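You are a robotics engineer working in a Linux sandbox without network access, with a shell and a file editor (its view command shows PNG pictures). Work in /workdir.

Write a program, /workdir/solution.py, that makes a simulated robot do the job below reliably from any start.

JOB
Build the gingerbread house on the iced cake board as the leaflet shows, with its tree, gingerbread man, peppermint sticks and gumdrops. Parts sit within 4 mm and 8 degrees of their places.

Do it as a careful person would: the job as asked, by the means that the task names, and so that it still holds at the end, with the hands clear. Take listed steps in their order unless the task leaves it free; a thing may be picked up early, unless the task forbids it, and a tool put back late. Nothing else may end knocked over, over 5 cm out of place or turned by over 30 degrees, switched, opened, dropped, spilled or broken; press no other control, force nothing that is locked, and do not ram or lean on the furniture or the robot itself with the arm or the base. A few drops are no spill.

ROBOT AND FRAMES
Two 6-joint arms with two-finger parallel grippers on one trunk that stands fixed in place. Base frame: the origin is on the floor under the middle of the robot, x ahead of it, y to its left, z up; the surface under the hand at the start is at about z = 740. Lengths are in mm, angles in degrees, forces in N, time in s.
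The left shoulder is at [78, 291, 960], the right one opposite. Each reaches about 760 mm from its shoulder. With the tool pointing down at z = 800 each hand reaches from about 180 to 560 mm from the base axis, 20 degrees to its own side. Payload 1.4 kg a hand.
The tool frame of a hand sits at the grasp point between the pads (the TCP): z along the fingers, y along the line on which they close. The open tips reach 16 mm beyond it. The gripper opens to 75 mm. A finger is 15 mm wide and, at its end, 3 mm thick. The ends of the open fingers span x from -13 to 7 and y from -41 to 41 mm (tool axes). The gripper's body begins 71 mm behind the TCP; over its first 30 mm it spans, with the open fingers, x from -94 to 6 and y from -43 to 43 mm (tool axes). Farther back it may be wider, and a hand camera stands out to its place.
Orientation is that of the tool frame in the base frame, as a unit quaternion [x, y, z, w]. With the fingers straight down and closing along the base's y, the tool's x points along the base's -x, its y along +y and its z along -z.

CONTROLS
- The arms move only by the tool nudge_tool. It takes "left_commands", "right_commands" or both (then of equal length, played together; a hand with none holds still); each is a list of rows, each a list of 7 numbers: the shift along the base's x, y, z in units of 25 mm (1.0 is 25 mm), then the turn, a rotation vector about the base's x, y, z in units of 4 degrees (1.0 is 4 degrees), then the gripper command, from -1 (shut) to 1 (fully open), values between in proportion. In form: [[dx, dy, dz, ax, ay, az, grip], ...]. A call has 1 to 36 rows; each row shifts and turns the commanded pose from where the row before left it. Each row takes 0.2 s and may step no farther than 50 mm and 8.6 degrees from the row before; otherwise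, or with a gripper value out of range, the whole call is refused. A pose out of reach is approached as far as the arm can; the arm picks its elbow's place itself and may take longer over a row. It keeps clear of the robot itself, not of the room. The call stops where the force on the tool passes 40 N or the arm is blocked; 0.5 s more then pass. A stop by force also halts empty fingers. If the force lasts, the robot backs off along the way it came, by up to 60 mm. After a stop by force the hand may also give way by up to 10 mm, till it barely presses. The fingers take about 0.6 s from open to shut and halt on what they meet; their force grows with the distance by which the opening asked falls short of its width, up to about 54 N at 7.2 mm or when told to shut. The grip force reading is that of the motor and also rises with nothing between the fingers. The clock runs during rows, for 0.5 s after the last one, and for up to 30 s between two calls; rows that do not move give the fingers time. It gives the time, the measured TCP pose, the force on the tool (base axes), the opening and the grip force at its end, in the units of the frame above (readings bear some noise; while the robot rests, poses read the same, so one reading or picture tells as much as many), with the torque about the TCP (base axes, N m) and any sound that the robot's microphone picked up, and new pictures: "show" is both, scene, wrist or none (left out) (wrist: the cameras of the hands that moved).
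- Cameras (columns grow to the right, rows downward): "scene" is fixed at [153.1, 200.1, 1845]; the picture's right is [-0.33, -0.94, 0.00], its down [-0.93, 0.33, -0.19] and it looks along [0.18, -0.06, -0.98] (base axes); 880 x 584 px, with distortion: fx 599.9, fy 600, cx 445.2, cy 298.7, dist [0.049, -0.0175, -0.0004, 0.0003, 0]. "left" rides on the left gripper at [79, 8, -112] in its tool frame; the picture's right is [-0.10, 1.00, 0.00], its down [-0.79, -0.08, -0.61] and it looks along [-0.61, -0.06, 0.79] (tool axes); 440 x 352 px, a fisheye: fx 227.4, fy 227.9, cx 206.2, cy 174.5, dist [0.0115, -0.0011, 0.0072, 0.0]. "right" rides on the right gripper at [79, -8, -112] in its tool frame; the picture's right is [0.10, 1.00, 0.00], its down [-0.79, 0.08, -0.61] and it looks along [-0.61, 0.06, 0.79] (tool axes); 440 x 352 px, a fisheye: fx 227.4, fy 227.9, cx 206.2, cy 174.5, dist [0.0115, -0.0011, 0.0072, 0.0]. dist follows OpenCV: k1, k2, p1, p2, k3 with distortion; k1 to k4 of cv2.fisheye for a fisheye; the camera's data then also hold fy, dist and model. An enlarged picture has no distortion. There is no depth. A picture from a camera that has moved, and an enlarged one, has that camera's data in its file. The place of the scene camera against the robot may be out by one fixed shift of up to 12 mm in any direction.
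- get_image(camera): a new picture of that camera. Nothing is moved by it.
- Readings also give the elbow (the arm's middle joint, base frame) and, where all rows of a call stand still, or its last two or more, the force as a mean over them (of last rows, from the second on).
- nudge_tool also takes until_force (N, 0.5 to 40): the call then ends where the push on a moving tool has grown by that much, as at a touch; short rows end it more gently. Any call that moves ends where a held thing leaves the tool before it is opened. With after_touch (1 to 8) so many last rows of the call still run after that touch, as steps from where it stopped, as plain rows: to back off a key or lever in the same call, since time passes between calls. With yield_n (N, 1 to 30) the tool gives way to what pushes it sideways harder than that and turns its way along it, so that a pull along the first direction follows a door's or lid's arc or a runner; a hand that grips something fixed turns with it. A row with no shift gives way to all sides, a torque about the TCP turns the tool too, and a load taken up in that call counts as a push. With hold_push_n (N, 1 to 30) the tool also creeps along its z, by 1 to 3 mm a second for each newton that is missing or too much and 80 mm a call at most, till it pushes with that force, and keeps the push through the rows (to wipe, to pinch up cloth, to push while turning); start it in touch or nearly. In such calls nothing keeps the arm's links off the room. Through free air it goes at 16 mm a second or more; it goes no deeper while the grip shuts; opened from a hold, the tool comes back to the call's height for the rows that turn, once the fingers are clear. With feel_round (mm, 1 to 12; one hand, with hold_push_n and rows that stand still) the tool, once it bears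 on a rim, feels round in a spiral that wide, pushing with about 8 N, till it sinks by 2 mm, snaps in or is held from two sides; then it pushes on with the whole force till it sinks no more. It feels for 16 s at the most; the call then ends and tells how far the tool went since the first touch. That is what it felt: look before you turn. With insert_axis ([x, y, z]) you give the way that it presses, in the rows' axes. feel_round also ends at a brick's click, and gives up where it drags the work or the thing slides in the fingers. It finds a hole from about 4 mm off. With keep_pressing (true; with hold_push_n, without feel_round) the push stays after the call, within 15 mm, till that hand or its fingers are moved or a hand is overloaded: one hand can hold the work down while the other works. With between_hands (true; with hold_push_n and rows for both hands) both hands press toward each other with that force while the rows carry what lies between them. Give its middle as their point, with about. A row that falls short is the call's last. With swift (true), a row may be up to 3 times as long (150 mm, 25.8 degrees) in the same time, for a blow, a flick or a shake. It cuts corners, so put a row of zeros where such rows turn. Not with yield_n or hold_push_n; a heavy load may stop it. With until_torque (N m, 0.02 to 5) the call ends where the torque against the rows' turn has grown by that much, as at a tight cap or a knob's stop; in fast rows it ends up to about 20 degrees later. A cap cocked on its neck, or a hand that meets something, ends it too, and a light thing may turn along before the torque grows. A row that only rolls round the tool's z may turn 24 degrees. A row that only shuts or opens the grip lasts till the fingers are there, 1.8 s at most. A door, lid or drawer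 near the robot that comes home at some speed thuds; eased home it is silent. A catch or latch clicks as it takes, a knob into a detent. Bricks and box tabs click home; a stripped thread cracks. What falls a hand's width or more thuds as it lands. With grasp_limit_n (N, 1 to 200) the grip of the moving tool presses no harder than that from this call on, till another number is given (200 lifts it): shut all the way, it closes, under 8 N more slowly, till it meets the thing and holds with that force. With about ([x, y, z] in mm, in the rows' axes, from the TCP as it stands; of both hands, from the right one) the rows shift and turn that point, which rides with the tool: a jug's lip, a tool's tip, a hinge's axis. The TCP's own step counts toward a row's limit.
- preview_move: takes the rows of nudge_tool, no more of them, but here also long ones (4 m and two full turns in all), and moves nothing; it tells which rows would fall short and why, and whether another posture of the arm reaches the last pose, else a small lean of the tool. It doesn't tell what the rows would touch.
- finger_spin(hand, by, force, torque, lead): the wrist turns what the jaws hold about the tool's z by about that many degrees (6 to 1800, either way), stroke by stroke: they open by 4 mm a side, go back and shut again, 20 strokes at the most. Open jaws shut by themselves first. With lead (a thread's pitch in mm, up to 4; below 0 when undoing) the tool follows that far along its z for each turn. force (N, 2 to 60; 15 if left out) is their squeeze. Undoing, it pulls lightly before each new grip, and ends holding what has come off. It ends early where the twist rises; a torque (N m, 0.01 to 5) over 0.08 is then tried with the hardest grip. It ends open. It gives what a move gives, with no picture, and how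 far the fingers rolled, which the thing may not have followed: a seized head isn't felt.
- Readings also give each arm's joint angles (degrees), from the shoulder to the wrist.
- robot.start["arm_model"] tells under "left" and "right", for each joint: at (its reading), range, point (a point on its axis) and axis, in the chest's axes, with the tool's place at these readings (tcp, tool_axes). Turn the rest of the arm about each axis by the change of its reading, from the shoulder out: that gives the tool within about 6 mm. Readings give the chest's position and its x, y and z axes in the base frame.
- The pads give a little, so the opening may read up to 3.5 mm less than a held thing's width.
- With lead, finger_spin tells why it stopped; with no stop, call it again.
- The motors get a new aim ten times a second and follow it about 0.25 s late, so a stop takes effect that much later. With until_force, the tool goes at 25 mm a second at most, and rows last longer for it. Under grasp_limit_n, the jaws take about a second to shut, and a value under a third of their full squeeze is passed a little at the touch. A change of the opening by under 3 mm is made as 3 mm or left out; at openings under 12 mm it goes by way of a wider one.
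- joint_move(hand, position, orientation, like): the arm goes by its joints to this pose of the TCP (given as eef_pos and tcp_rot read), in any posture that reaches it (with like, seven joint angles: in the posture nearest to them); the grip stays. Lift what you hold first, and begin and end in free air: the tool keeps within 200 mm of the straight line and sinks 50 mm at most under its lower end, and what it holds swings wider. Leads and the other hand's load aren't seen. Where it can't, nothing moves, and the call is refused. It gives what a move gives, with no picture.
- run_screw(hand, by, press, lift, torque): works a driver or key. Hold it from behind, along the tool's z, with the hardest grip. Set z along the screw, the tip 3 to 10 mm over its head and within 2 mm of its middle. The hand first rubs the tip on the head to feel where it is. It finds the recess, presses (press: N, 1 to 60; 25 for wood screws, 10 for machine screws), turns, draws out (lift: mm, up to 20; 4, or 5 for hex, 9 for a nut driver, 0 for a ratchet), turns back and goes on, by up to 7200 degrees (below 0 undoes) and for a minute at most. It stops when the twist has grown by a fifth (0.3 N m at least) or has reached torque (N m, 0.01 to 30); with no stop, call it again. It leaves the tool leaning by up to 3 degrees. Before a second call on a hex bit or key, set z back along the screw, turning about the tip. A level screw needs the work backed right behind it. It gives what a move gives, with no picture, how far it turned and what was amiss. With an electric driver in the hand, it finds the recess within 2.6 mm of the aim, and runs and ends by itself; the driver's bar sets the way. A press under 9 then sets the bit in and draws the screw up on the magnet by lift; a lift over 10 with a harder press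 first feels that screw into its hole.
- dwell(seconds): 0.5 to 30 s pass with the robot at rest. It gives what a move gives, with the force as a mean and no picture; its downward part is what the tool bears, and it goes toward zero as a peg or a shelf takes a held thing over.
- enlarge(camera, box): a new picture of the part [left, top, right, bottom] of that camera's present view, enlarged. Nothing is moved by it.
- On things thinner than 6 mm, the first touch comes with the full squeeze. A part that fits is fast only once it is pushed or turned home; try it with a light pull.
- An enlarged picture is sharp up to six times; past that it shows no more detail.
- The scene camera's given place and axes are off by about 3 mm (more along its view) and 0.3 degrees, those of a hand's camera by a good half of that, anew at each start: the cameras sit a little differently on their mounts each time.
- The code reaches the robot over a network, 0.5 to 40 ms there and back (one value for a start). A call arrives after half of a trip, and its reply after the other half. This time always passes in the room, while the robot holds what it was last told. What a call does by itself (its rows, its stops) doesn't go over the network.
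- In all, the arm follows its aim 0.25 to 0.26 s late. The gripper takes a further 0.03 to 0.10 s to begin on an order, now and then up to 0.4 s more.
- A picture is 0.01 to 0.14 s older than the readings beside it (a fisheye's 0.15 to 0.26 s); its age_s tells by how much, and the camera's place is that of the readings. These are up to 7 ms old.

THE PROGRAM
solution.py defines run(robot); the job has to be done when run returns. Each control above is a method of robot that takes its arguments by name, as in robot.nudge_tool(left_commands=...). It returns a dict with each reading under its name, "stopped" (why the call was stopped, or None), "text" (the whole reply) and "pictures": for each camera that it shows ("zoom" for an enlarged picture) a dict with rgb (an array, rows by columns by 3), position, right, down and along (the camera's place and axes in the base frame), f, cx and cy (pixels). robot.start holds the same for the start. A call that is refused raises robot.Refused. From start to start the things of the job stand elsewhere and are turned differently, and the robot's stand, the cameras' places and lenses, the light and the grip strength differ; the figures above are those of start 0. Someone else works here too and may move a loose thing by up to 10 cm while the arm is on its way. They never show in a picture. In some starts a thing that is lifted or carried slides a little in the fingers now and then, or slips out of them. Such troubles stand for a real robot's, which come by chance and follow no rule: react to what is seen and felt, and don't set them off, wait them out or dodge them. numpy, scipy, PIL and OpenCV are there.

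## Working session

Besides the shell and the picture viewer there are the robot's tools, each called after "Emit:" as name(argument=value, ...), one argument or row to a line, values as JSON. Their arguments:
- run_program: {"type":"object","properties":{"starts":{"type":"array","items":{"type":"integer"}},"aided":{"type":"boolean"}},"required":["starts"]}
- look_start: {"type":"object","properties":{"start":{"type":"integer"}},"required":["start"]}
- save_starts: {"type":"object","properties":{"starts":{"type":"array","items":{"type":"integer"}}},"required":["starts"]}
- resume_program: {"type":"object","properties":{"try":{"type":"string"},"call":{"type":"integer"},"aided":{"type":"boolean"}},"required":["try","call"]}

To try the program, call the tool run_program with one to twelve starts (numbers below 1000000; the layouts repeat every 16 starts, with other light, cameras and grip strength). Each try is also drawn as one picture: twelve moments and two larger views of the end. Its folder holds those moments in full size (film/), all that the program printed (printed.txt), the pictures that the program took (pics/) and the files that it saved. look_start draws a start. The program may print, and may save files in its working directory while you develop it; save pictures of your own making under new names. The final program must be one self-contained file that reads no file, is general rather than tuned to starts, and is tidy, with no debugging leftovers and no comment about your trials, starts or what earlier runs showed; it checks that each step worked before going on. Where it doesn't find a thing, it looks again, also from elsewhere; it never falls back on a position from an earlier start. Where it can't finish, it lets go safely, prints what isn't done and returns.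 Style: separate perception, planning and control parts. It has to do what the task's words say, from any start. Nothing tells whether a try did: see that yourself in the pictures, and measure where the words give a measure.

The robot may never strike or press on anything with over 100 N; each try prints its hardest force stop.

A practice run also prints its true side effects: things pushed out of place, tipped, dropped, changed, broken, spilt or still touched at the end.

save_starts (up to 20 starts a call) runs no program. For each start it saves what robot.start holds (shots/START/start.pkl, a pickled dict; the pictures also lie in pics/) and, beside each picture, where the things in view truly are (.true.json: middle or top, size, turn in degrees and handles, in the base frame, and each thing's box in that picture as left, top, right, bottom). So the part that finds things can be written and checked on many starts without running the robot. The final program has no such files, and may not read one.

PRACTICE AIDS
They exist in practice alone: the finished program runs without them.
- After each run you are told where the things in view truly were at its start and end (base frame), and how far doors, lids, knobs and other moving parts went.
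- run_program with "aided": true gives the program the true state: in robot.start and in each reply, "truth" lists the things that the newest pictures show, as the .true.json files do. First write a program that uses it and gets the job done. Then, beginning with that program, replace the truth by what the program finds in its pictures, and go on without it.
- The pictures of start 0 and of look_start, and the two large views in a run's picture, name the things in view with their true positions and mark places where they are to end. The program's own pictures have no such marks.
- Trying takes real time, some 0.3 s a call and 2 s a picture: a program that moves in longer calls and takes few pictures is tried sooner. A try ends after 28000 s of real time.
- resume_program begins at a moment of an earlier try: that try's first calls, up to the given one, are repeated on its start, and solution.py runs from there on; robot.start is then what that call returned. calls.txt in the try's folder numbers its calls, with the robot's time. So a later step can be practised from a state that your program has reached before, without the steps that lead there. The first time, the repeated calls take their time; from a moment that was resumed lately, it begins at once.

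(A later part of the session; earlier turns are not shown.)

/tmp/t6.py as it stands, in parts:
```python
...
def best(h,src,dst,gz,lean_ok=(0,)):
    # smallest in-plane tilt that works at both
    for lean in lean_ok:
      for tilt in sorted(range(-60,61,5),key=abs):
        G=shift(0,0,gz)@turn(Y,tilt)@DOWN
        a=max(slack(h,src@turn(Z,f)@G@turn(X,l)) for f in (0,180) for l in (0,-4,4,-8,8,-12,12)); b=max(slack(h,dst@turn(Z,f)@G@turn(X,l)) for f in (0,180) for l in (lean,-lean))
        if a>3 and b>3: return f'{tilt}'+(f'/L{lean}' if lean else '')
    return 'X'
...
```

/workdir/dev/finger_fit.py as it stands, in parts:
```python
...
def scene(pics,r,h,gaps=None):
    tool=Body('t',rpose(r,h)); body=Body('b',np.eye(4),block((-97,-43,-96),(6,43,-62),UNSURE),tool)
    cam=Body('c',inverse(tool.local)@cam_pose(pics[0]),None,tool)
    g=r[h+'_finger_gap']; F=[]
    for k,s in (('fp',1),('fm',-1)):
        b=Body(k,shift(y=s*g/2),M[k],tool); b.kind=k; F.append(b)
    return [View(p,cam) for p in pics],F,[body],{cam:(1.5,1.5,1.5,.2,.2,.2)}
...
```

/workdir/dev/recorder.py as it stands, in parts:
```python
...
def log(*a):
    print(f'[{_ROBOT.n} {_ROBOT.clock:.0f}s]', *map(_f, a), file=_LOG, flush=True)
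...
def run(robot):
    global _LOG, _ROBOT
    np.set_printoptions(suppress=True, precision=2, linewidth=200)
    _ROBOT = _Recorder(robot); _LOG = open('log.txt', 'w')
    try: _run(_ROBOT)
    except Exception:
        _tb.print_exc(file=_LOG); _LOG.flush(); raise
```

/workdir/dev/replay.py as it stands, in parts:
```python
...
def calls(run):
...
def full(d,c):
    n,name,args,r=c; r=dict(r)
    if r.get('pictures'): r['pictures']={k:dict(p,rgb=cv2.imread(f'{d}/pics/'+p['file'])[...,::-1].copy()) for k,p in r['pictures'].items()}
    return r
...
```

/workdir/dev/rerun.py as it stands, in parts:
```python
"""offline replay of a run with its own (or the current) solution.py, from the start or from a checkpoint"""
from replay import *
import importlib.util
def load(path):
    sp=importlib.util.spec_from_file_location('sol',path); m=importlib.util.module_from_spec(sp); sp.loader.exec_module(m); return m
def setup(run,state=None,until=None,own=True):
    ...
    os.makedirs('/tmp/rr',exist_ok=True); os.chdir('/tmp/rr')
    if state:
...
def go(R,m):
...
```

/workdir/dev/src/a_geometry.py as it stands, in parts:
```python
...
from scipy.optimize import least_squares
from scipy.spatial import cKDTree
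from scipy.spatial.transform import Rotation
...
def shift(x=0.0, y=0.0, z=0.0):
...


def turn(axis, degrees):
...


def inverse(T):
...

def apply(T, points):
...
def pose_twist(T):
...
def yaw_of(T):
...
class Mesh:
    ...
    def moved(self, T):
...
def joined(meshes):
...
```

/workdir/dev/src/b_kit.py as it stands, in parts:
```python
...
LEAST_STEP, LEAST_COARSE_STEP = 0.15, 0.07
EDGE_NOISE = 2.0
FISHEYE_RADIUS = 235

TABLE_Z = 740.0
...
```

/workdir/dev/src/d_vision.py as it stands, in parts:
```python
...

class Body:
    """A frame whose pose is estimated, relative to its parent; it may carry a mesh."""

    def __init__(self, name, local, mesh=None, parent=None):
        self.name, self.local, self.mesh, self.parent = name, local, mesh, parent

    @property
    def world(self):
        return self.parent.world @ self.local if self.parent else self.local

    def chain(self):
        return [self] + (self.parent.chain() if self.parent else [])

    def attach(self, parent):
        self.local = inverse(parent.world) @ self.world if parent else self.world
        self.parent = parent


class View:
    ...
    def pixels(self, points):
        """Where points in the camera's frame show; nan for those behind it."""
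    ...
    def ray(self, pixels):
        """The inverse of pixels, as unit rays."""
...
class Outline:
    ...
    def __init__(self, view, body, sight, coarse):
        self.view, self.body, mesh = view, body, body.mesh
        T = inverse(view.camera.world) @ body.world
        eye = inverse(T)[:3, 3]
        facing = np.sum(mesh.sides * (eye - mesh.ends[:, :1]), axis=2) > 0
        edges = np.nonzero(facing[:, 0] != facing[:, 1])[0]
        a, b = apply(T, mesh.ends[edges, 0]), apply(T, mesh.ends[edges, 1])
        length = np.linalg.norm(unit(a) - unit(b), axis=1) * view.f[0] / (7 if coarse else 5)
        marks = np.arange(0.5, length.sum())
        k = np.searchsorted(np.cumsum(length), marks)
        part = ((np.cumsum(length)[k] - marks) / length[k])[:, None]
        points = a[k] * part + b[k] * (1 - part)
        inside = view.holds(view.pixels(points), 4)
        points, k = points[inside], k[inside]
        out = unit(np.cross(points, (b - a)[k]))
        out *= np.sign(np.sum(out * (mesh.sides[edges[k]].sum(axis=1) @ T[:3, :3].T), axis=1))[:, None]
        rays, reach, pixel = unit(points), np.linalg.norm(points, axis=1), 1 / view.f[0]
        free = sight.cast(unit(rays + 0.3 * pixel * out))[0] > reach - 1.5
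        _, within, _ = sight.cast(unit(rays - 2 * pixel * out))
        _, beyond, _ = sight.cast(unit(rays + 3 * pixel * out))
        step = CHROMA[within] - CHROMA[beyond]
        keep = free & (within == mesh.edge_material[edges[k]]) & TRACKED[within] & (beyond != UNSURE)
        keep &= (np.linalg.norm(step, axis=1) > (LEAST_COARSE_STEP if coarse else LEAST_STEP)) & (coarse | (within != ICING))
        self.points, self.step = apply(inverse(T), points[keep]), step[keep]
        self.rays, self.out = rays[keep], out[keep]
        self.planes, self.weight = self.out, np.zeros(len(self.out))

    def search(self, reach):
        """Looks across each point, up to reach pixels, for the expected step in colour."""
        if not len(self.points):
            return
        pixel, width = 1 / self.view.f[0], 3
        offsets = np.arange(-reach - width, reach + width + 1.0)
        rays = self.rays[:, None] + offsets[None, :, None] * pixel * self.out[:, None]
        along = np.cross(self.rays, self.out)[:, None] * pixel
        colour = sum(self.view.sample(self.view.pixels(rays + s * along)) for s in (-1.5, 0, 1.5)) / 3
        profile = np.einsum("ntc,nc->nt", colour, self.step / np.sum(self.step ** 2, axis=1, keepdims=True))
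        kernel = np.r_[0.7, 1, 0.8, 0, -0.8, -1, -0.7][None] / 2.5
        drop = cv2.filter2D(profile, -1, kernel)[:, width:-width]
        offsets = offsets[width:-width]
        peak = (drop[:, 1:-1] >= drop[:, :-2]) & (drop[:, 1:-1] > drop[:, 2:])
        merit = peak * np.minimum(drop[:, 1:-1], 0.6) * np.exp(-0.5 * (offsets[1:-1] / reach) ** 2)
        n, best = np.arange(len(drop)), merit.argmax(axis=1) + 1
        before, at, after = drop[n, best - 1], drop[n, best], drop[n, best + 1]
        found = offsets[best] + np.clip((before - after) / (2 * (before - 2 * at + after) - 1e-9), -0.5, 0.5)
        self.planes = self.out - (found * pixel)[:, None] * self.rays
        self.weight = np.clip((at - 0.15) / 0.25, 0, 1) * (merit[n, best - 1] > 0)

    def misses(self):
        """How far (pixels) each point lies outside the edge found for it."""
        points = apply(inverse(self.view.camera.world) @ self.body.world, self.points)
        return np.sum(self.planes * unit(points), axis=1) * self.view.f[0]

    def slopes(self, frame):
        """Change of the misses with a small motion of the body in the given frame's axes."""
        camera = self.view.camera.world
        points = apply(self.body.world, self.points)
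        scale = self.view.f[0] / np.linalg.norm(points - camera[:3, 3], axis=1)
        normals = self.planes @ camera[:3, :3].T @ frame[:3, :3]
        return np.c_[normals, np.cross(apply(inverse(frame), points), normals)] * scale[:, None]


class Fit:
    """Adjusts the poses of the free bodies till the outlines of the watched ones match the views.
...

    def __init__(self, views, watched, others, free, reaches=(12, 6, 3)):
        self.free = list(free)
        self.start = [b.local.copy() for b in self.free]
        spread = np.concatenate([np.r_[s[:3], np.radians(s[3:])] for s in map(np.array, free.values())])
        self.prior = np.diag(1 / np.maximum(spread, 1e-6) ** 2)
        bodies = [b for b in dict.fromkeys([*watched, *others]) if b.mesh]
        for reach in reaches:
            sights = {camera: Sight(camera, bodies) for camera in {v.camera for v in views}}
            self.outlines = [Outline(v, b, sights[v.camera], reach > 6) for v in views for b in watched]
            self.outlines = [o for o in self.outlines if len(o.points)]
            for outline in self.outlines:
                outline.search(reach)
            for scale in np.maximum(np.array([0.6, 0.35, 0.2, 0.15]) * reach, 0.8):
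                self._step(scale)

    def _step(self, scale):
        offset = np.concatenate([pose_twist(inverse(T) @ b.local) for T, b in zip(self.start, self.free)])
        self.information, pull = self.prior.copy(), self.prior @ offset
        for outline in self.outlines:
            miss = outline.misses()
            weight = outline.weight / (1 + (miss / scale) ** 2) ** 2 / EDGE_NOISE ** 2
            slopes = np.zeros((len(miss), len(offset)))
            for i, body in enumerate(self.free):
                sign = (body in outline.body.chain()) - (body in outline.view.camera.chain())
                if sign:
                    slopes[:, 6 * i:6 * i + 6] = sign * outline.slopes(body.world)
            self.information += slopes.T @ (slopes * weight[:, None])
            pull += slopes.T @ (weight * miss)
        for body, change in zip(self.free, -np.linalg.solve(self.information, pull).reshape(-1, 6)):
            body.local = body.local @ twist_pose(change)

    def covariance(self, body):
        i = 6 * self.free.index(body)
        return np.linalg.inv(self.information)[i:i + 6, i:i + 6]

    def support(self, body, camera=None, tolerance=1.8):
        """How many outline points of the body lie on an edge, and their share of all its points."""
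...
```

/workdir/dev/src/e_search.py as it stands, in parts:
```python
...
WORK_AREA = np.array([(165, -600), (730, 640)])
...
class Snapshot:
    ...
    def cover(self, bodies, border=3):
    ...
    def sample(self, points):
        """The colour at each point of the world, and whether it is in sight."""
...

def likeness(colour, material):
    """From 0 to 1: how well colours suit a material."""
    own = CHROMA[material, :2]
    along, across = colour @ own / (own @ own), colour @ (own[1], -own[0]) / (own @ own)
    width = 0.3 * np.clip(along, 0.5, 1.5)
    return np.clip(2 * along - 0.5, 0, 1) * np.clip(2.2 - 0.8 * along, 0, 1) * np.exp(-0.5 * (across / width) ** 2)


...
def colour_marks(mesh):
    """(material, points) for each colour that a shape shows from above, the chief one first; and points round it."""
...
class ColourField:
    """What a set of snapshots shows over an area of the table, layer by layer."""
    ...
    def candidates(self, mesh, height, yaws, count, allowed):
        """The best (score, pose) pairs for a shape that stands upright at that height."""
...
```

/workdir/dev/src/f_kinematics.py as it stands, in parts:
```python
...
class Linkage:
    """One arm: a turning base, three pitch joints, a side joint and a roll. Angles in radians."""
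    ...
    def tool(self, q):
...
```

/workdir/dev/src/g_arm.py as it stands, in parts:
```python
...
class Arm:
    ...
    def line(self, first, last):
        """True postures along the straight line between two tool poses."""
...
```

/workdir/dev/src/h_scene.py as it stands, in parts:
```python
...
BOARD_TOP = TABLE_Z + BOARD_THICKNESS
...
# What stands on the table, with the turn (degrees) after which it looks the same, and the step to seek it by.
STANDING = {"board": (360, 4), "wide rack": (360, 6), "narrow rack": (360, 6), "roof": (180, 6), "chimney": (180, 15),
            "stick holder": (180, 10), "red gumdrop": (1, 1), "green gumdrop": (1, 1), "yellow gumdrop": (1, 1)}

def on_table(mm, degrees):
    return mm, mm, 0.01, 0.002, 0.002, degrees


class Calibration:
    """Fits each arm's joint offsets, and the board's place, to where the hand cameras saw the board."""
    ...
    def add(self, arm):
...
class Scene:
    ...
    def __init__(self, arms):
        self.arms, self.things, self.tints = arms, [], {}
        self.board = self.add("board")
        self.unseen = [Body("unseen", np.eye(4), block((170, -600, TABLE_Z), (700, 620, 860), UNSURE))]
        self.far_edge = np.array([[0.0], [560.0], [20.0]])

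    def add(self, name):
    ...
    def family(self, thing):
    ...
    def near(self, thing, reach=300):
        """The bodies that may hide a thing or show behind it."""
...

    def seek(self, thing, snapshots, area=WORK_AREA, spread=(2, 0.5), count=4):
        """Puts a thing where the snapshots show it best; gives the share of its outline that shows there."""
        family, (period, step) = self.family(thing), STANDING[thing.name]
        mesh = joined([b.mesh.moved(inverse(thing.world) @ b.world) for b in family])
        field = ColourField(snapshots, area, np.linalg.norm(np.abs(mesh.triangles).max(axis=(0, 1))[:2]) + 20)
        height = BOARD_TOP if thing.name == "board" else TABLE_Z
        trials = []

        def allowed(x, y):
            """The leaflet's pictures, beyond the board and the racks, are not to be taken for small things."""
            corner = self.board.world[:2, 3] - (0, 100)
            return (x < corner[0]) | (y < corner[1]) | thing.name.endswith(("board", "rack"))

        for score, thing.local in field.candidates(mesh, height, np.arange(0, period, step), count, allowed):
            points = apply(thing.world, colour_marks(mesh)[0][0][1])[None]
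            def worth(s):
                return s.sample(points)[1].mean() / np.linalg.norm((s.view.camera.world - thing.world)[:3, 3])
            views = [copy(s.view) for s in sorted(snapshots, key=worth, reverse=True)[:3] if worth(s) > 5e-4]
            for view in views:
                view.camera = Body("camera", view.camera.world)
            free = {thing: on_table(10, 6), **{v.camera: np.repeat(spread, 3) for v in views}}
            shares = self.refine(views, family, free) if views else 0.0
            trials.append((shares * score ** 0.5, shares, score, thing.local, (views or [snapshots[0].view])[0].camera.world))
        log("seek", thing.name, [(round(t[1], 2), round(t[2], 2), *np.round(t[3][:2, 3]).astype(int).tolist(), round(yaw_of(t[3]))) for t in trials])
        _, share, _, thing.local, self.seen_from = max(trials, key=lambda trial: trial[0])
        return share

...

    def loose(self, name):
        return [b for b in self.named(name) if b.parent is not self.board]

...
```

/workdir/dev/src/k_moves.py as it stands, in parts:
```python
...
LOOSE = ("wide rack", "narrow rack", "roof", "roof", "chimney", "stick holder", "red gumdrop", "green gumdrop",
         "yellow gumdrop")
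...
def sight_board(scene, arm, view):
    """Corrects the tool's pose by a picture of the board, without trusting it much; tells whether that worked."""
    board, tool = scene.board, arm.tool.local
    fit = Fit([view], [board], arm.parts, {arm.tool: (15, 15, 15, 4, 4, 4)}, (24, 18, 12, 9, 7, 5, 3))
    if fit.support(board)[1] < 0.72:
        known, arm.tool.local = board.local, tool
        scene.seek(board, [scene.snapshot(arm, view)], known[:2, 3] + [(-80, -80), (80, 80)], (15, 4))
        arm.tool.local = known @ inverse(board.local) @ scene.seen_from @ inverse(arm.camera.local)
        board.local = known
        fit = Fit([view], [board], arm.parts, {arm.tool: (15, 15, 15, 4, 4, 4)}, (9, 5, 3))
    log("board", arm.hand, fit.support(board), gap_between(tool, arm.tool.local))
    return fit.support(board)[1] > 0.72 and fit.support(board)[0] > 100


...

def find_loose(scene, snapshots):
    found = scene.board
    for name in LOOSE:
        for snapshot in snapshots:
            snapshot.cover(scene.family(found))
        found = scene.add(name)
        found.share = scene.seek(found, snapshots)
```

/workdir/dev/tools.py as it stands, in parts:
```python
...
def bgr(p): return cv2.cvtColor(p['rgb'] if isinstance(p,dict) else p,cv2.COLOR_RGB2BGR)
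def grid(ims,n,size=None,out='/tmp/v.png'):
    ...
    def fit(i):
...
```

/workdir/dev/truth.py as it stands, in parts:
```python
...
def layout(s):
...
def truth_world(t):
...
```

```bash
cd /workdir/dev; cat > /tmp/cal.py <<'E'
from rerun import *
import truth,pickle,sys
out={}
for s in map(int,sys.argv[1:]):
    R,m=setup(f'012_start{s}'); keep=[]
    o=m.Calibration.solve
    def solve(self,o=o):
        keep[:]=[self]; return o(self)
    m.Calibration.solve=solve
    try: m.run(R)
    except End: pass
    c=keep[0]
    pickle.dump(dict(sight=c.sightings,cams=[a.camera.local for a in c.arms],offs=[a.offsets for a in c.arms],board=c.board.local,true=truth.truth_world(truth.layout(s))['board'].world),open(f'/tmp/cal{s}.pkl','wb'))
E
(./py /tmp/cal.py 16 17 18 19 20 21 & ./py /tmp/cal.py 22 23 26 27 29 31; wait)
cat > /tmp/cal2.py <<'E'
from k_moves import *
import pickle
np.set_printoptions(suppress=True,precision=1,linewidth=200)
st=pickle.load(open('/workdir/shots/0/start.pkl','rb')); L=[Linkage(st,h) for h in('left','right')]
M,N=Calibration.MIDDLE,Calibration.NOISE
for s in [16,17,18,19,20,21,22,23,26,27,29,31]:
    d=pickle.load(open(f'/tmp/cal{s}.pkl','rb'))
    def f(v,B=None):
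        B=shift(v[12],v[13],750)@turn(Z,v[14]) if B is None else B
        return np.concatenate([v[:12]/4]+[pose_twist(inverse(L[i].tool(r+np.radians(v[6*i:6*i+6]))@M)@B@seen@inverse(d['cams'][i])@M)/N for i,r,seen in d['sight']])
    T=d['true']; v0=np.r_[np.zeros(12),T[:2,3],yaw_of(T)]
    a=least_squares(f,v0,loss='soft_l1'); b=least_squares(lambda v:f(v,T),v0,loss='soft_l1')
    print(s,'run',(d['board']-T)[:2,3],'free',a.x[12:]-v0[12:],a.x[:12],round(np.sqrt(np.mean(a.fun[12:]**2)),2),'| true',b.x[:12],round(np.sqrt(np.mean(b.fun[12:]**2)),2))
E
./py /tmp/cal2.py
```

```text
16 run [10.   6.3] free [9.9 6.3 1.1] [-2.3  0.4 -0.4  0.4 -0.9  2.   1.2  0.8 -1.3 -2.1  2.1 -1.2] 1.27 | true [-0.8 -0.2  0.2  0.4 -0.9  2.3  1.6 -1.6  1.1 -2.   2.4  0.2] 3.03
17 run [ 3.2 10.9] free [ 3.1 10.9  2. ] [-2.7  0.8 -0.2  2.4  0.1 -1.2  1.5  0.7 -1.1 -1.9  1.5  0.8] 1.46 | true [-1.2  1.4 -0.8  2.2  0.2 -1.6  1.2 -0.6  0.3 -1.5  1.9  2.2] 2.75
18 run [  8.  -10.2] free [  7.9 -10.2  -1.5] [ 1.3  0.5 -1.  -2.   0.6 -1.6 -3.1  0.9 -0.5  2.2 -2.  -1. ] 1.11 | true [ 1.1 -1.7  1.4 -1.8  0.7 -0.5 -1.7  0.9 -0.5  2.2 -2.  -1.1] 2.88
19 run [1.3 8.9] free [1.3 9.  0.9] [-2.8  0.7 -0.1  3.  -1.   0.2  0.7  0.1 -0.1 -1.2 -0.3 -0.7] 1.2 | true [-1.8  1.2 -0.7  3.  -0.9  0.3  0.  -1.   1.2 -1.2 -0.2 -0.5] 1.88
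20 run [-4.9 -5.9] free [-5.  -5.8 -0.6] [-1.3  0.5 -0.1  1.9 -3.  -0.7 -2.   0.4  0.1  3.5 -0.5 -0.7] 1.29 | true [-2.5  0.6 -0.2  2.2 -3.  -1.2 -1.9  1.8 -1.3  3.3 -0.6 -1.1] 1.98
21 run [ 7.5 -7.2] free [ 7.4 -7.1 -0.3] [-0.6  0.1 -0.3 -1.8 -2.9 -2.9 -2.4  0.9 -0.9  1.2 -0.8 -1.2] 1.51 | true [-0.8 -1.7  1.6 -1.8 -2.8 -2.7 -1.   0.7 -0.7  1.2 -0.8 -0.3] 2.59
22 run [ 0.6 -8.5] free [ 0.6 -8.7 -1.2] [ 0.6  0.5 -0.8  0.2  0.  -1.9  0.2  1.2 -1.2  2.8  3.1 -2.7] 1.09 | true [ 0.  -0.2  0.2  0.1  0.2 -1.4  0.7  2.  -2.3  2.9  2.8 -3.4] 1.34
23 run [-8.4 -3.2] free [-8.5 -3.1 -0.1] [ 0.4  0.5 -0.4  2.9  1.5 -0.5  0.2  1.3 -1.1  3.9  2.  -3.2] 0.88 | true [-0.4  1.4 -1.4  2.9  1.4 -1.1  0.   2.7 -3.   4.2  2.1 -3.5] 2.14
26 run [3.3 4.3] free [3.3 4.3 0.4] [-2.4  0.5 -0.5  1.2 -3.1 -1.1  0.1  1.1 -0.9  0.3  0.1 -4.2] 1.49 | true [-1.6  0.3 -0.4  1.2 -3.  -0.7  0.2  0.4 -0.   0.4  0.2 -3.8] 1.79
27 run [  5.  -16.3] free [  4.9 -16.3  -2.3] [ 2.9  0.3 -0.5 -3.4  1.3 -3.2 -2.4  1.  -0.4  2.8  1.4 -1.9] 1.62 | true [ 1.9 -1.7  1.9 -3.1  1.7 -2.1 -0.6  2.  -1.9  2.9  1.5 -2.3] 3.6
29 run [ 7.9 -4. ] free [ 7.9 -4.  -0.2] [-0.1  0.2 -0.3 -1.1  0.  -1.6 -2.4  0.6 -0.4  1.  -2.4  0.7] 1.42 | true [ 0.3 -1.2  1.4 -1.1  0.1 -1.1 -1.4  0.   0.2  1.  -2.4  1.5] 2.31
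31 run [ 1.8 -2.9] free [ 1.7 -2.8  0.2] [-0.4  0.3 -0.   0.1  0.2  2.4  0.3  0.7 -1.1  1.4  2.4 -0.1] 1.03 | true [-0.6 -0.2  0.5  0.1  0.1  2.1  0.7  0.9 -1.3  1.6  2.5  0.5] 1.24
```

```bash
cd /workdir/dev; python - <<'E'
s=open('survey_test.py').read()
s=s.replace("out=[]\n","out=[]; C=sc.board.world@inverse(W['board'].world)\n    for t in W.values():\n        if not t.parent: t.local=C@t.local\n",1)
open('survey_test.py','w').write(s)
E
./py survey_test.py 29 | cut -c1-250; ./py survey_test.py 22 | cut -c1-250; cat > /tmp/t3.py <<'E'
from tools import *
from replay import *
ims=[]
for s in (29,22):
    d,c=calls(f'012_start{s}')
    x=[x for x in c[1:] if x[1]!='nudge_tool' and x[2]['camera']=='right'][:9]
    ims+=[bgr(list(full(d,x[i])['pictures'].values())[0]) for i in (1,2,4,5)]
grid(ims,4,(380,380))
E
./py /tmp/t3.py
```

```text
29 boar:0/0(0.00) wide:5/0(0.86) narr:7/1(0.89) roof:10/0(0.69) roof:12/0(0.62) chim:1005/13(0.00)!! stic:729/1(0.24)!! red :13/0(0.76)!! gree:13/0(0.60)!! yell@552,-363 19s
seek wide rack [(0.24, 0.31, 421, 243, 85), (0.86, 0.3, 431, 242, -94), (0.15, 0.3, 424, 208, -121), (0.42, 0.3, 376, 248, -94)]
seek narrow rack [(0.89, 0.35, 409, 428, -62), (0.31, 0.28, 454, 452, -62), (0.25, 0.28, 409, 428, 118), (0.71, 0.24, 414, 431, -62)]
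seek roof [(0.69, 0.65, 337, -298, 3), (0.68, 0.63, 337, -297, -177), (0.68, 0.59, 337, -298, 4), (0.23, 0.58, 332, -299, 150)]
seek roof [(0.62, 0.57, 462, -240, 17), (0.6, 0.53, 461, -241, -165), (0.53, 0.53, 462, -241, 21), (0.23, 0.51, 454, -236, 139)]
seek chimney [(0.0, 0.31, 277, 588, 0), (0.0, 0.31, 297, 584, 165), (0.0, 0.31, 285, 588, 30), (0.0, 0.31, 273, 584, 165)]
seek stick holder [(0.18, 0.17, 208, 284, 89), (0.18, 0.17, 207, 244, 87), (0.24, 0.17, 209, 367, 89), (0.18, 0.17, 209, 286, 90)]
seek red gumdrop [(0.76, 0.33, 502, -348, 0), (0.43, 0.11, 484, -349, 0), (0.38, 0.1, 512, -356, 0), (0.0, 0.06, 497, -328, 0)]
seek green gumdrop [(0.6, 0.26, 553, -191, 0), (0.38, 0.12, 536, -196, 0), (0.0, 0.1, 545, -164, 0), (0.22, 0.08, 579, -191, 0)]
seek yellow gumdrop [(0.56, 0.28, 552, -363, 0), (0.24, 0.15, 221, 463, 0), (0.12, 0.14, 199, 147, 0), (0.08, 0.14, 198, 123, 0)]
22 boar:0/0(0.00) wide:6/180(0.30)!! narr:4/0(0.84) roof:6/1(0.79) roof:10/1(0.73) chim:883/56(0.19)!! stic:972/49(0.08)!! red :3/0(0.89) gree:6/0(0.80) yell@433,-412 20s
seek wide rack [(0.3, 0.36, 479, 284, 89), (0.19, 0.34, 471, 214, 78), (0.21, 0.32, 473, 285, 154), (0.23, 0.32, 464, 261, 66)]
seek narrow rack [(0.84, 0.32, 526, 448, -74), (0.33, 0.26, 526, 449, 106), (0.33, 0.25, 510, 443, 106), (0.48, 0.24, 505, 442, -74)]
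seek roof [(0.79, 0.52, 394, -94, 176), (0.76, 0.51, 394, -95, -4), (0.32, 0.49, 393, -90, 26), (0.37, 0.48, 391, -95, 165)]
seek roof [(0.73, 0.47, 466, -275, 133), (0.33, 0.45, 463, -274, 99), (0.29, 0.44, 464, -273, -3), (0.3, 0.44, 467, -270, 166)]
seek chimney [(0.19, 0.26, 323, 432, 0), (0.11, 0.25, 317, 437, 30), (0.18, 0.25, 323, 456, 0), (0.1, 0.24, 322, 434, 166)]
seek stick holder [(0.04, 0.13, 203, 619, 19), (0.05, 0.13, 191, 619, 170), (0.01, 0.12, 182, 624, 50), (0.08, 0.12, 234, 625, 11)]
seek red gumdrop [(0.89, 0.28, 612, -152, 0), (0.0, 0.13, 581, -128, 0), (0.82, 0.1, 622, -154, 0), (0.47, 0.04, 613, -141, 0)]
seek green gumdrop [(0.8, 0.44, 351, -293, 0), (0.67, 0.08, 354, -294, 0), (0.08, 0.08, 322, -298, 0), (0.68, 0.07, 349, -290, 0)]
seek yellow gumdrop [(0.82, 0.4, 433, -412, 0), (0.39, 0.21, 312, 520, 0), (0.24, 0.19, 287, 498, 0), (0.0, 0.19, 245, 108, 0)]
```

View /tmp/v.png

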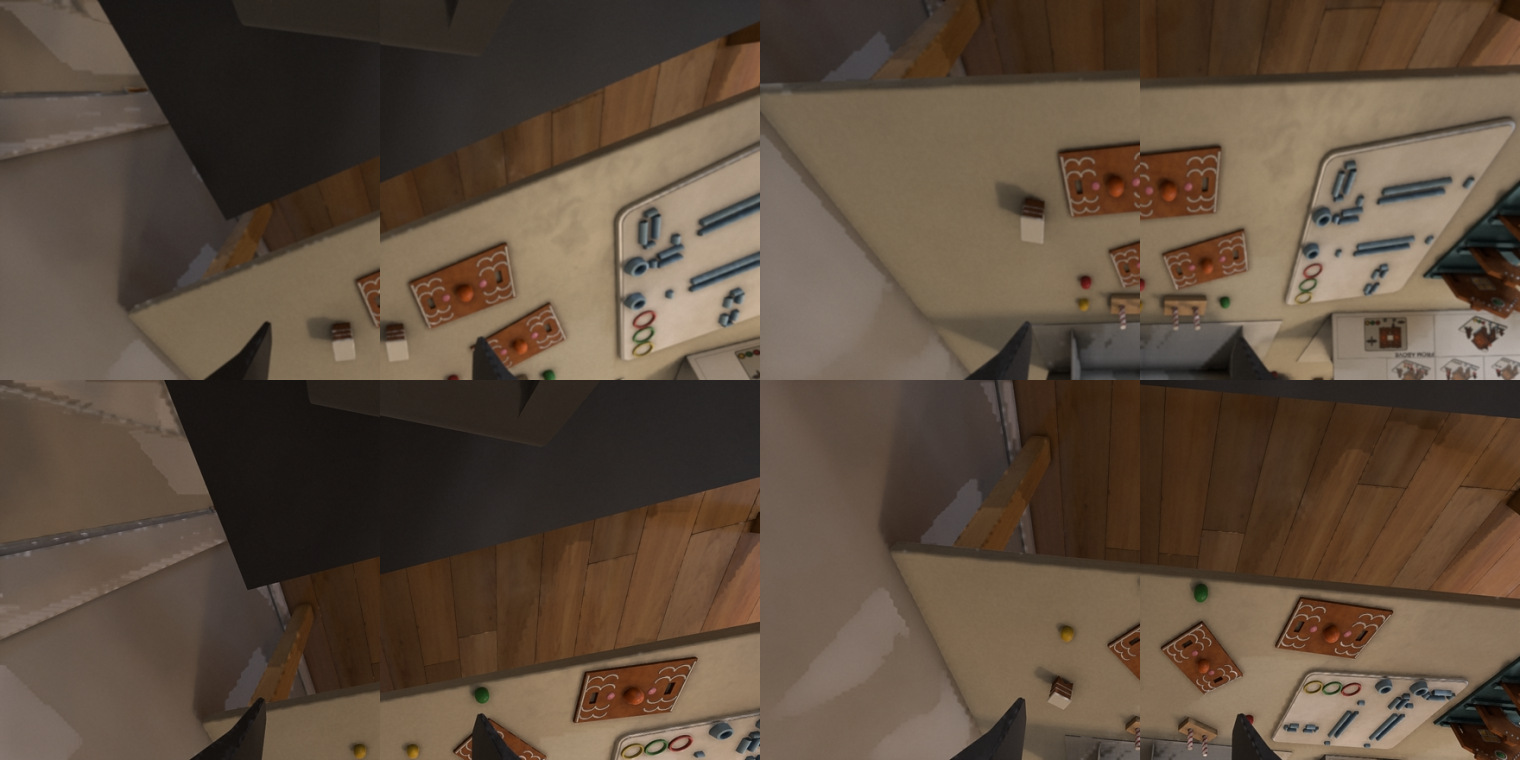

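```bash
cd /workdir/dev; cat > /tmp/t4.py <<'E'
from survey_test import *
sc,shots=load(29); a=sc.arms[1]
for q in [(0,-20,112,83),(0,-25,100,83),(0,-18,88,83),(0,-10,78,83),(0,0,68,83),(0,-25,88,83),(0,5,70,83),(0,12,58,83),(0,-10,85,83)]:
    q=np.radians(np.r_[q,90,0]); T=a.linkage.tool(q); C=T@a.camera.local
    o=[]
    for r in (0,45,90,135,180):
        d=C[:3,:3]@a.lens.ray(np.array([206.,r])); o.append(C[0,3]+d[0]*(740-C[2,3])/d[2])
    print(np.degrees(q[1:4]),T[:3,3],C[:3,3],np.array(o))
E
./py /tmp/t4.py
```

```text
[-20. 112.  83.] [ 213.8 -300.  1016.3] [ 124.5 -309.1 1123.9] [118.8 193.5 274.7 370.1 493.9]
[-25. 100.  83.] [ 238.8 -300.  1081.4] [ 122.  -309.1 1158.2] [243.  336.7 452.9 613.4 873.2]
[-18.  88.  83.] [ 278.  -300.  1117.3] [ 155.  -309.1 1183.5] [ 326.4  434.1  573.8  779.2 1146.3]
[-10.  78.  83.] [ 316.9 -300.  1136. ] [ 191.6 -309.1 1197.9] [ 387.2  502.6  655.3  886.2 1319.1]
[ 0. 68. 83.] [ 362.7 -300.  1140. ] [ 237.4 -309.1 1201.9] [ 434.8  551.1  705.2  938.1 1374.8]
[-25.  88.  83.] [ 257.4 -300.  1140.2] [ 127.2 -309.1 1191. ] [ 368.4  494.8  671.5  961.5 1592.8]
[ 5. 70. 83.] [ 373.4 -300.  1105.2] [ 256.6 -309.1 1181.9] [ 384.4  483.5  606.3  775.9 1050.4]
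[12. 58. 83.] [ 414.5 -300.  1124.4] [ 291.4 -309.1 1190.7] [ 465.7  575.1  717.   925.7 1298.8]
[-10.  85.  83.] [ 304.5 -300.  1102.2] [ 187.7 -309.1 1178.9] [314.7 413.1 535.1 703.5 976.1]
```

```bash
cd /workdir/dev; cat > /tmp/t3.py <<'E'
from tools import *
from replay import *
d,c=calls('011_start9')
ims=[np.clip(bgr(list(full(d,c[i])['pictures'].values())[0])*1.3,0,255).astype('u1') for i in (227,229,231,238,253,254)]
grid([cv2.resize(i,(520,520),interpolation=cv2.INTER_CUBIC) for i in ims],3,(520,520))
E
./py /tmp/t3.py
```

```text
(no output)
```

View /tmp/v.png

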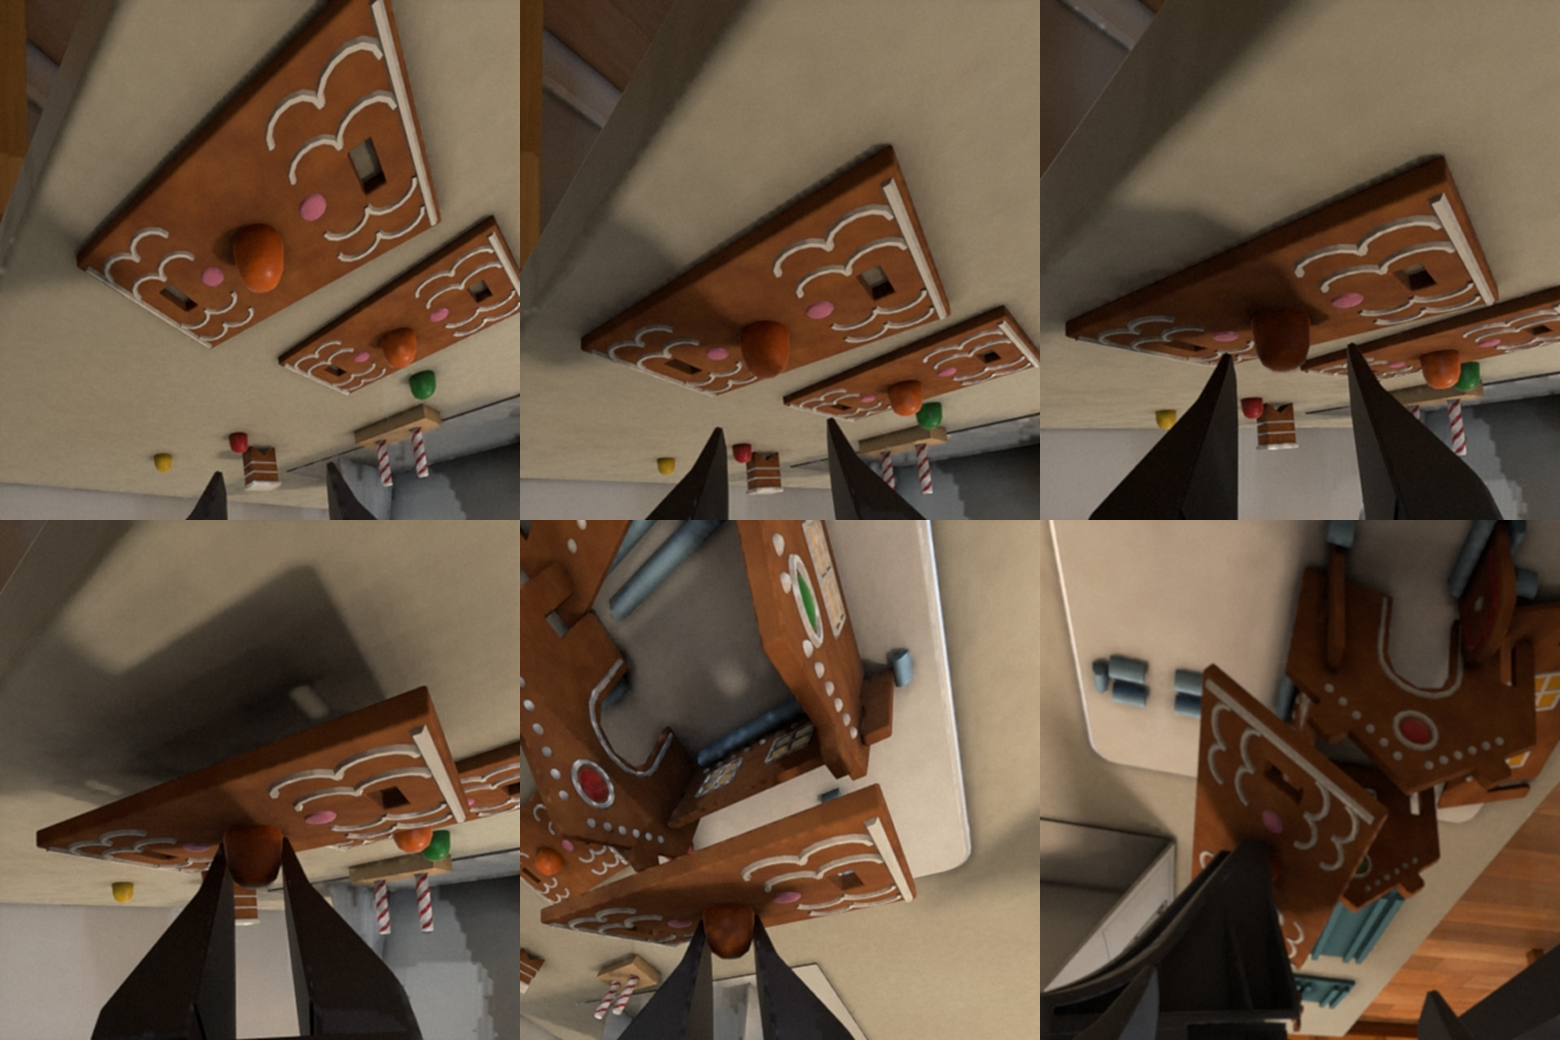

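```bash
cd /workdir/dev; cat > /tmp/t5.py <<'E'
from rerun import *
from tools import *
R,m=setup('011_start9',261,264)
keep=[]
m.show=lambda fit,views: keep.append((views[0],views[0].camera.world,[o.body.world for o in fit.outlines][0]))
go(R,m)
view,C,T=keep[0]
ims=[]
for z in (6,8.5):
    s=7; us,vs=np.arange(-75,75,1/s),np.arange(-48,48,1/s)
    P=np.stack(np.broadcast_arrays(vs[:,None],us[None],z),-1)
    px=view.pixels(m.apply(m.inverse(C)@T,P))
    im=cv2.remap(view.rgb[...,::-1],px.astype('f4'),None,cv2.INTER_CUBIC); im=np.clip(im*1.3,0,255).astype('u1')
    for u in (-66,-64,-62,-60,60,62,64,66,-24,24): cv2.line(im,(int((u+75)*s),200),(int((u+75)*s),260),(255,255,0),1)
    for v in (-41,-38,38,41): cv2.line(im,(0,int((v+48)*s)),(1050,int((v+48)*s)),(255,255,0),1)
    ims.append(im)
grid(ims[1:],1)
E
./py /tmp/t5.py | tail -2 | cut -c1-200
```

```text
Traceback (most recent call last):
  File "/tmp/t5.py", line 6, in <module>
    go(R,m)
    ~~^^^^^
  File "/workdir/dev/rerun.py", line 14, in go
    try: m.run(R)
         ~~~~~^^^
  File "/workdir/runs/011_start9/solution.py", line 1684, in run
    try: _run(_ROBOT)
         ~~~~^^^^^^^^
  File "/workdir/runs/011_start9/solution.py", line 1593, in run
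    scene = resumed(scene) or survey(scene) or scene  # DEV
            ~~~~~~~^^^^^^^
  File "/workdir/runs/011_start9/solution.py", line 1671, in resumed
    else: raise RuntimeError('no state')
          ^^^^^^^^^^^^^^^^^^^^^^^^^^^^^^
RuntimeError: no state
```

View /tmp/v.png

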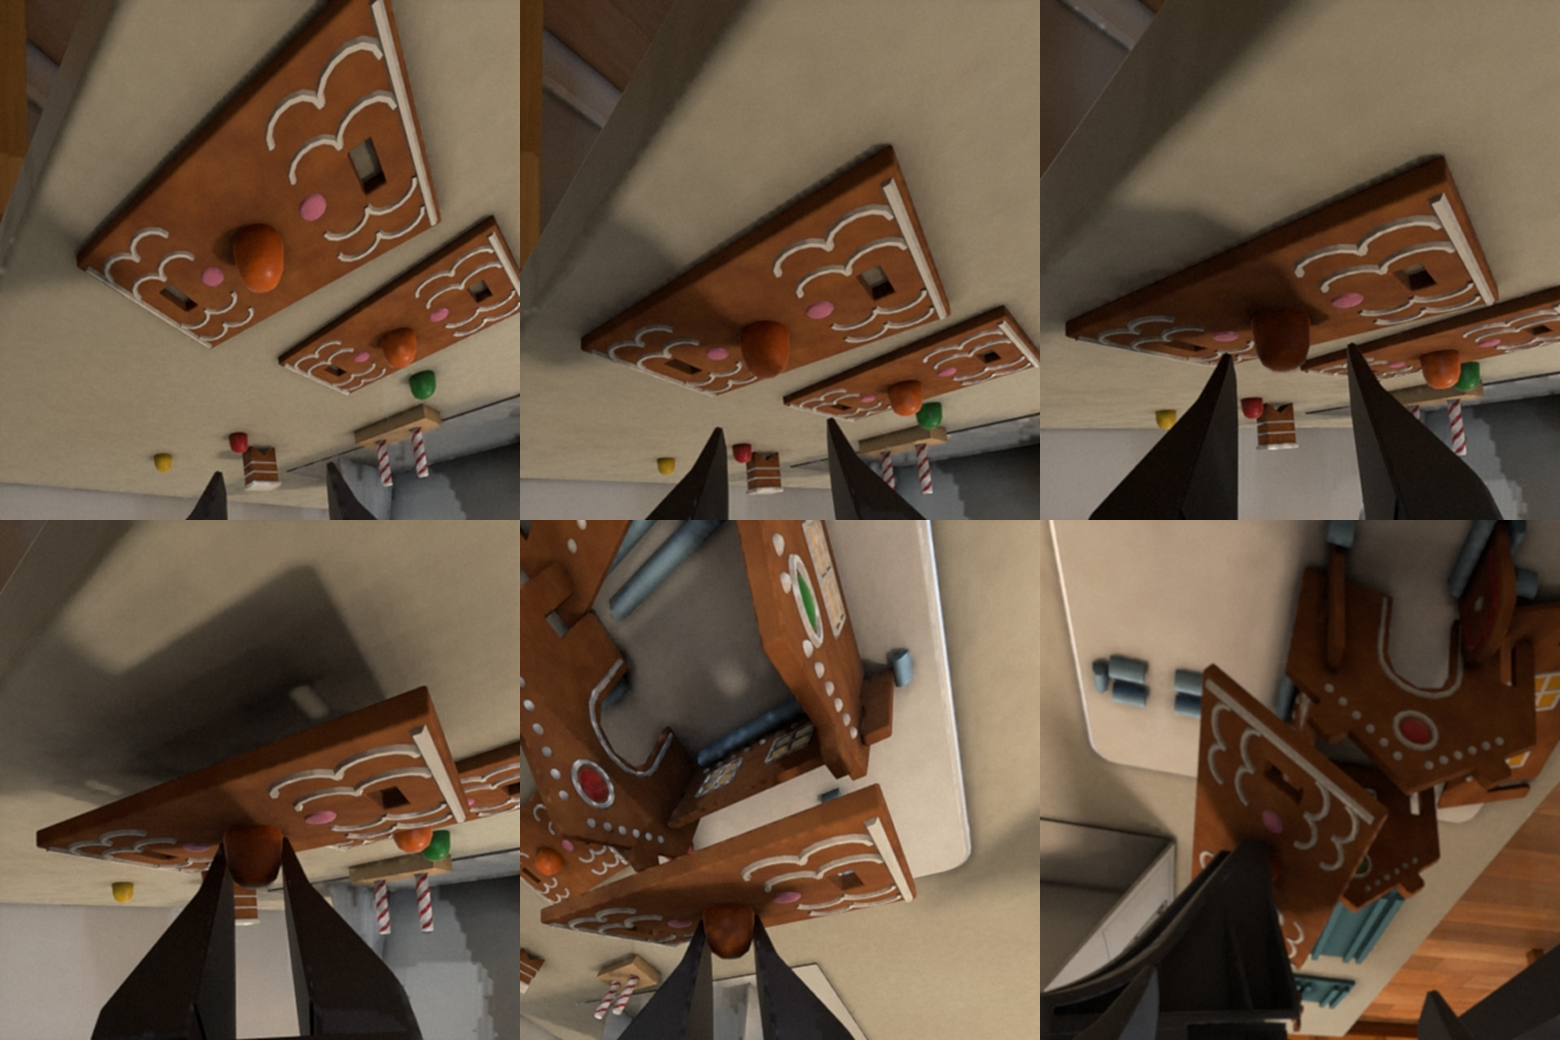

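```bash
cd /workdir/dev/src; cat > /tmp/ed.py <<'E'
def sub(f,a,b,n=1):
    f='/workdir/dev/src/'+f
    s=open(f).read(); assert s.count(a)>=1,(f,a); open(f,'w').write(s.replace(a,b) if n==0 else s.replace(a,b,n))
def between(f,a,b,new):
    """replaces from the start of a up to (not including) b; b=None: to the end"""
    f='/workdir/dev/src/'+f
    s=open(f).read(); i=s.index(a); j=len(s) if b is None else s.index(b,i+1); open(f,'w').write(s[:i]+new+s[j:])
E
cp /tmp/ed.py ../ed.py; cd ..; ./py - <<'E'
from ed import *
# scale-aware outlines
sub('b_kit.py','EDGE_NOISE = 2.0\n','EDGE_NOISE, FINEST_DETAIL = 2.0, 0.3\n')
sub('d_vision.py','''        eye = inverse(T)[:3, 3]
''','''        eye = inverse(T)[:3, 3]
        self.f = min(view.f[0], np.linalg.norm(eye - mesh.ends[:, 0].mean(axis=0)) / FINEST_DETAIL)
''')
sub('d_vision.py','axis=1) * view.f[0] / (7','axis=1) * self.f / (7')
sub('d_vision.py','axis=1), 1 / view.f[0]','axis=1), 1 / self.f')
sub('d_vision.py','1 / self.view.f[0], 3','1 / self.f, 3')
sub('d_vision.py','axis=1) * self.view.f[0]','axis=1) * self.f')
sub('d_vision.py','scale = self.view.f[0] /','scale = self.f /')
between('d_vision.py','    def covariance(self, body):',None,'''    def support(self, bodies, camera=None):
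        """How many outline points of the bodies lie on an edge, and their share of all their points."""
        chosen = [o for o in self.outlines if o.body in bodies and camera in (None, o.view.camera)]
        good = sum(int(np.sum((o.weight > 0.3) & (np.abs(o.misses()) < 1.8))) for o in chosen)
        return good, good / max(sum(len(o.points) for o in chosen), 1)


def best_fit(views, watched, others, free, schedules=(NARROW, WIDE)):
    """Fits with each schedule of reaches from the same start, and keeps the result that the views support best."""
    start, results = [b.local for b in free], []
    for reaches in schedules:
        for body, local in zip(free, start):
            body.local = local
        fit = Fit(views, watched, others, free, reaches)
        good, share = fit.support(watched)
        results.append((good * share, fit, [b.local for b in free]))
    _, fit, poses = max(results, key=lambda result: result[0])
    for body, local in zip(free, poses):
        body.local = local
    return fit
''')
sub('d_vision.py','reaches=(12, 6, 3)):','reaches):')
sub('d_vision.py','''

class Body:''','''
# How far (pixels) edges are sought in the successive rounds of a fit.
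NARROW, WIDE = (8, 5, 3), (24, 16, 10, 6, 3)


class Body:''')
sub('d_vision.py','''        self.information, pull = self.prior.copy()''','''        information, pull = self.prior.copy()''')
sub('d_vision.py','self.information','information',0)
sub('a_geometry.py','import cKDTree','import ConvexHull, cKDTree')
sub('e_search.py','''def likeness(''','''def table_outline(snapshots):
    """The half planes (a, b, c with ax + by + c < 0) round all that shows the table's colour."""
    points = np.stack(np.meshgrid(*(np.arange(a, b, 6.0) for a, b in WORK_AREA.T), TABLE_Z), axis=-1)[:, :, 0]
    votes = sum(seen * np.where(np.linalg.norm(colour, axis=-1) < 0.08, 1, -0.7)
                for colour, seen in (s.sample(points) for s in snapshots))
    plain = cv2.morphologyEx(np.uint8(votes > 0.5), cv2.MORPH_OPEN, np.ones((7, 7)))
    return ConvexHull(points[plain > 0][:, :2]).equations


def likeness(''')
between('h_scene.py','    def seek(self','    def loose(','''    def seek(self, thing, snapshots, area=WORK_AREA, spread=(2, 0.5), count=10):
        """Puts a thing where the snapshots show it best; gives the share of its outline that shows there."""
        family, (period, step) = self.family(thing), STANDING[thing.name]
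        mesh = joined([b.mesh.moved(inverse(thing.world) @ b.world) for b in family])
        field = ColourField(snapshots, area, np.linalg.norm(np.abs(mesh.triangles).max(axis=(0, 1))[:2]) + 20)
        height, trials = BOARD_TOP if thing is self.board else TABLE_Z, []

        def allowed(x, y):
            """The leaflet's pictures, beyond the board and the racks, are not to be taken for small things."""
            corner = self.board.world[:2, 3] - (0, 100)
            on_top = np.all([a * x + b * y + c < 0 for a, b, c in self.table], axis=0)
            return on_top & ((x < corner[0]) | (y < corner[1]) | thing.name.endswith(("board", "rack")))

        for score, T in field.candidates(mesh, height, np.arange(0, period, step), count, allowed):
            for yaw in STANDING_DOUBTS.get(thing.name, (0,)):
                thing.local = T @ turn(Z, yaw)
                share, seen_from = self._verify(family, apply(thing.world, colour_marks(mesh)[0][0][1]), snapshots, spread)
                trials.append((share * score ** 0.25, share, thing.local, seen_from))
            if max(trial[1] for trial in trials) > SURE_SHARE:
                break
        log("seek", thing.name, [(round(t[1], 2), *np.round(t[2][:2, 3]).astype(int).tolist(), round(yaw_of(t[2]))) for t in trials])
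        _, share, thing.local, self.seen_from = max(trials, key=lambda trial: trial[0])
        return share

    def _verify(self, family, points, snapshots, spread):
        """Fits a thing to the snapshots that show it largest; gives its support and the pose of their first camera."""
        def worth(s):
            size = s.view.f[0] / np.linalg.norm((s.view.camera.world - family[0].world)[:3, 3])
            return s.sample(points[None])[1].mean() ** 2 * np.sqrt(size)

        views = [copy(s.view) for s in sorted(snapshots, key=worth, reverse=True)[:3] if worth(s) > 0.1]
        if not views:
            return 0.0, snapshots[0].view.camera.world
        for view in views:
            view.camera = Body("camera", view.camera.world)
        free = {family[0]: on_table(10, 10), **{v.camera: np.repeat(spread, 3) for v in views}}
        others = [b for b in self.near(family[0]) if b in self.things]
        fit = Fit(views, family, others, free, (16, 12, 9, 7, 5, 3))
        return float(np.mean([fit.support([b])[1] for b in family])), views[0].camera.world

''')
sub('h_scene.py','''

def on_table(''','''STANDING_DOUBTS = {"wide rack": (0, 180), "narrow rack": (0, 180), "chimney": (0, 90)}
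SURE_SHARE, LEAST_SHARE = 0.75, 0.5


def on_table(''')
sub('h_scene.py','''"wide rack": (360, 6), "narrow rack": (360, 6)''','''"wide rack": (360, 6), "narrow rack": (360, 6)''')
sub('h_scene.py','''        self.far_edge = np.array''','''        self.table, self.seen_from = [(0, 0, -1)], None
        self.far_edge = np.array''')
sub('k_moves.py','fit.support(board)','fit.support([board])',0)
between('k_moves.py','def find_loose(',None,'''def find_loose(scene, snapshots):
    scene.table = table_outline(snapshots)
    found = scene.board
    for name in LOOSE:
        for snapshot in snapshots:
            snapshot.cover(scene.family(found))
        found = scene.add(name)
        found.share = scene.seek(found, snapshots)
''')
E
(./py survey_test.py 16 17 18 19 20 21 > /tmp/a.txt 2>&1 & ./py survey_test.py 22 23 26 27 29 31 > /tmp/b.txt 2>&1; wait); cat /tmp/a.txt /tmp/b.txt
```

```text
16 boar:0/0(0.00) wide:4/0(0.91) narr:6/0(0.90) roof:6/0(0.79) roof:6/0(0.85) chim:6/10(0.92)!! stic:6/0(0.87) red :4/0(0.85) gree:7/0(0.87) yell@542,-292 33s
17 boar:0/0(0.00) wide:4/0(0.88) narr:6/1(0.87) roof:9/0(0.80) roof:9/0(0.82) chim:8/7(0.98) stic:9/1(0.86) red :8/0(0.83) gree:8/0(0.97) yell@274,-343 35s
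18 boar:0/0(0.00) wide:2/0(0.91) narr:3/0(0.91) roof:7/0(0.81) roof:5/1(0.79) chim:10/11(0.84)!! stic:5/1(0.85) red :7/0(0.79) gree:10/0(0.63) yell@519,-169 43s
19 boar:0/0(0.00) wide:3/1(0.92) narr:9/1(0.86) roof:7/1(0.85) roof:6/0(0.70) chim:4/0(0.87) stic:5/0(0.89) red :4/0(1.00) gree:4/0(0.96) yell@447,-383 47s
20 boar:0/0(0.00) wide:5/0(0.89) narr:6/0(0.91) roof:7/0(0.71) roof:1/7(0.56) chim:10/9(0.83)!! stic:6/0(0.82) red :7/0(0.76) gree:7/0(0.75) yell@193,-125 38s
21 boar:0/0(0.00) wide:4/0(0.95) narr:5/0(0.91) roof:10/0(0.75) roof:9/0(0.76) chim:8/3(0.98) stic:8/3(0.75) red :11/0(0.96) gree:10/0(0.91) yell@200,632 33s
22 boar:0/0(0.00) wide:2/0(0.92) narr:5/0(0.86) roof:5/0(0.85) roof:12/1(0.55)!! chim:1032/56(0.00)!! stic:4/0(0.89) red :3/0(0.95) gree:276/0(0.00)!! yell@537,632 37s
23 boar:0/0(0.00) wide:2/0(0.87) narr:6/0(0.85) roof:5/0(0.75) roof:2/0(0.73) chim:3/7(0.77) stic:1/1(0.91) red :5/0(1.00) gree:11/0(0.90) yell@521,-374 34s
26 boar:0/0(0.00) wide:3/0(0.93) narr:5/0(0.92) roof:12/0(0.77)!! roof:11/0(0.83) chim:6/3(0.94) stic:7/0(0.84) red :4/0(0.79) gree:5/0(0.97) yell@273,-9 40s
27 boar:0/0(0.00) wide:3/0(0.95) narr:3/0(0.92) roof:5/0(0.75) roof:6/0(0.83) chim:7/1(0.94) stic:5/0(0.79) red :5/0(0.92) gree:9/0(0.94) yell@360,-481 38s
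29 boar:0/0(0.00) wide:5/0(0.91) narr:8/1(0.89) roof:7/1(0.76) roof:8/0(0.72) chim:14/1(0.83)!! stic:6/1(0.87) red :9/0(0.74) gree:8/0(0.59) yell@558,-361 41s
31 boar:0/0(0.00) wide:2/1(0.91) narr:3/1(0.91) roof:9/1(0.81) roof:3/0(0.73) chim:4/3(0.90) stic:7/1(0.82) red :4/0(0.96) gree:1/0(0.93) yell@360,-366 33s
```

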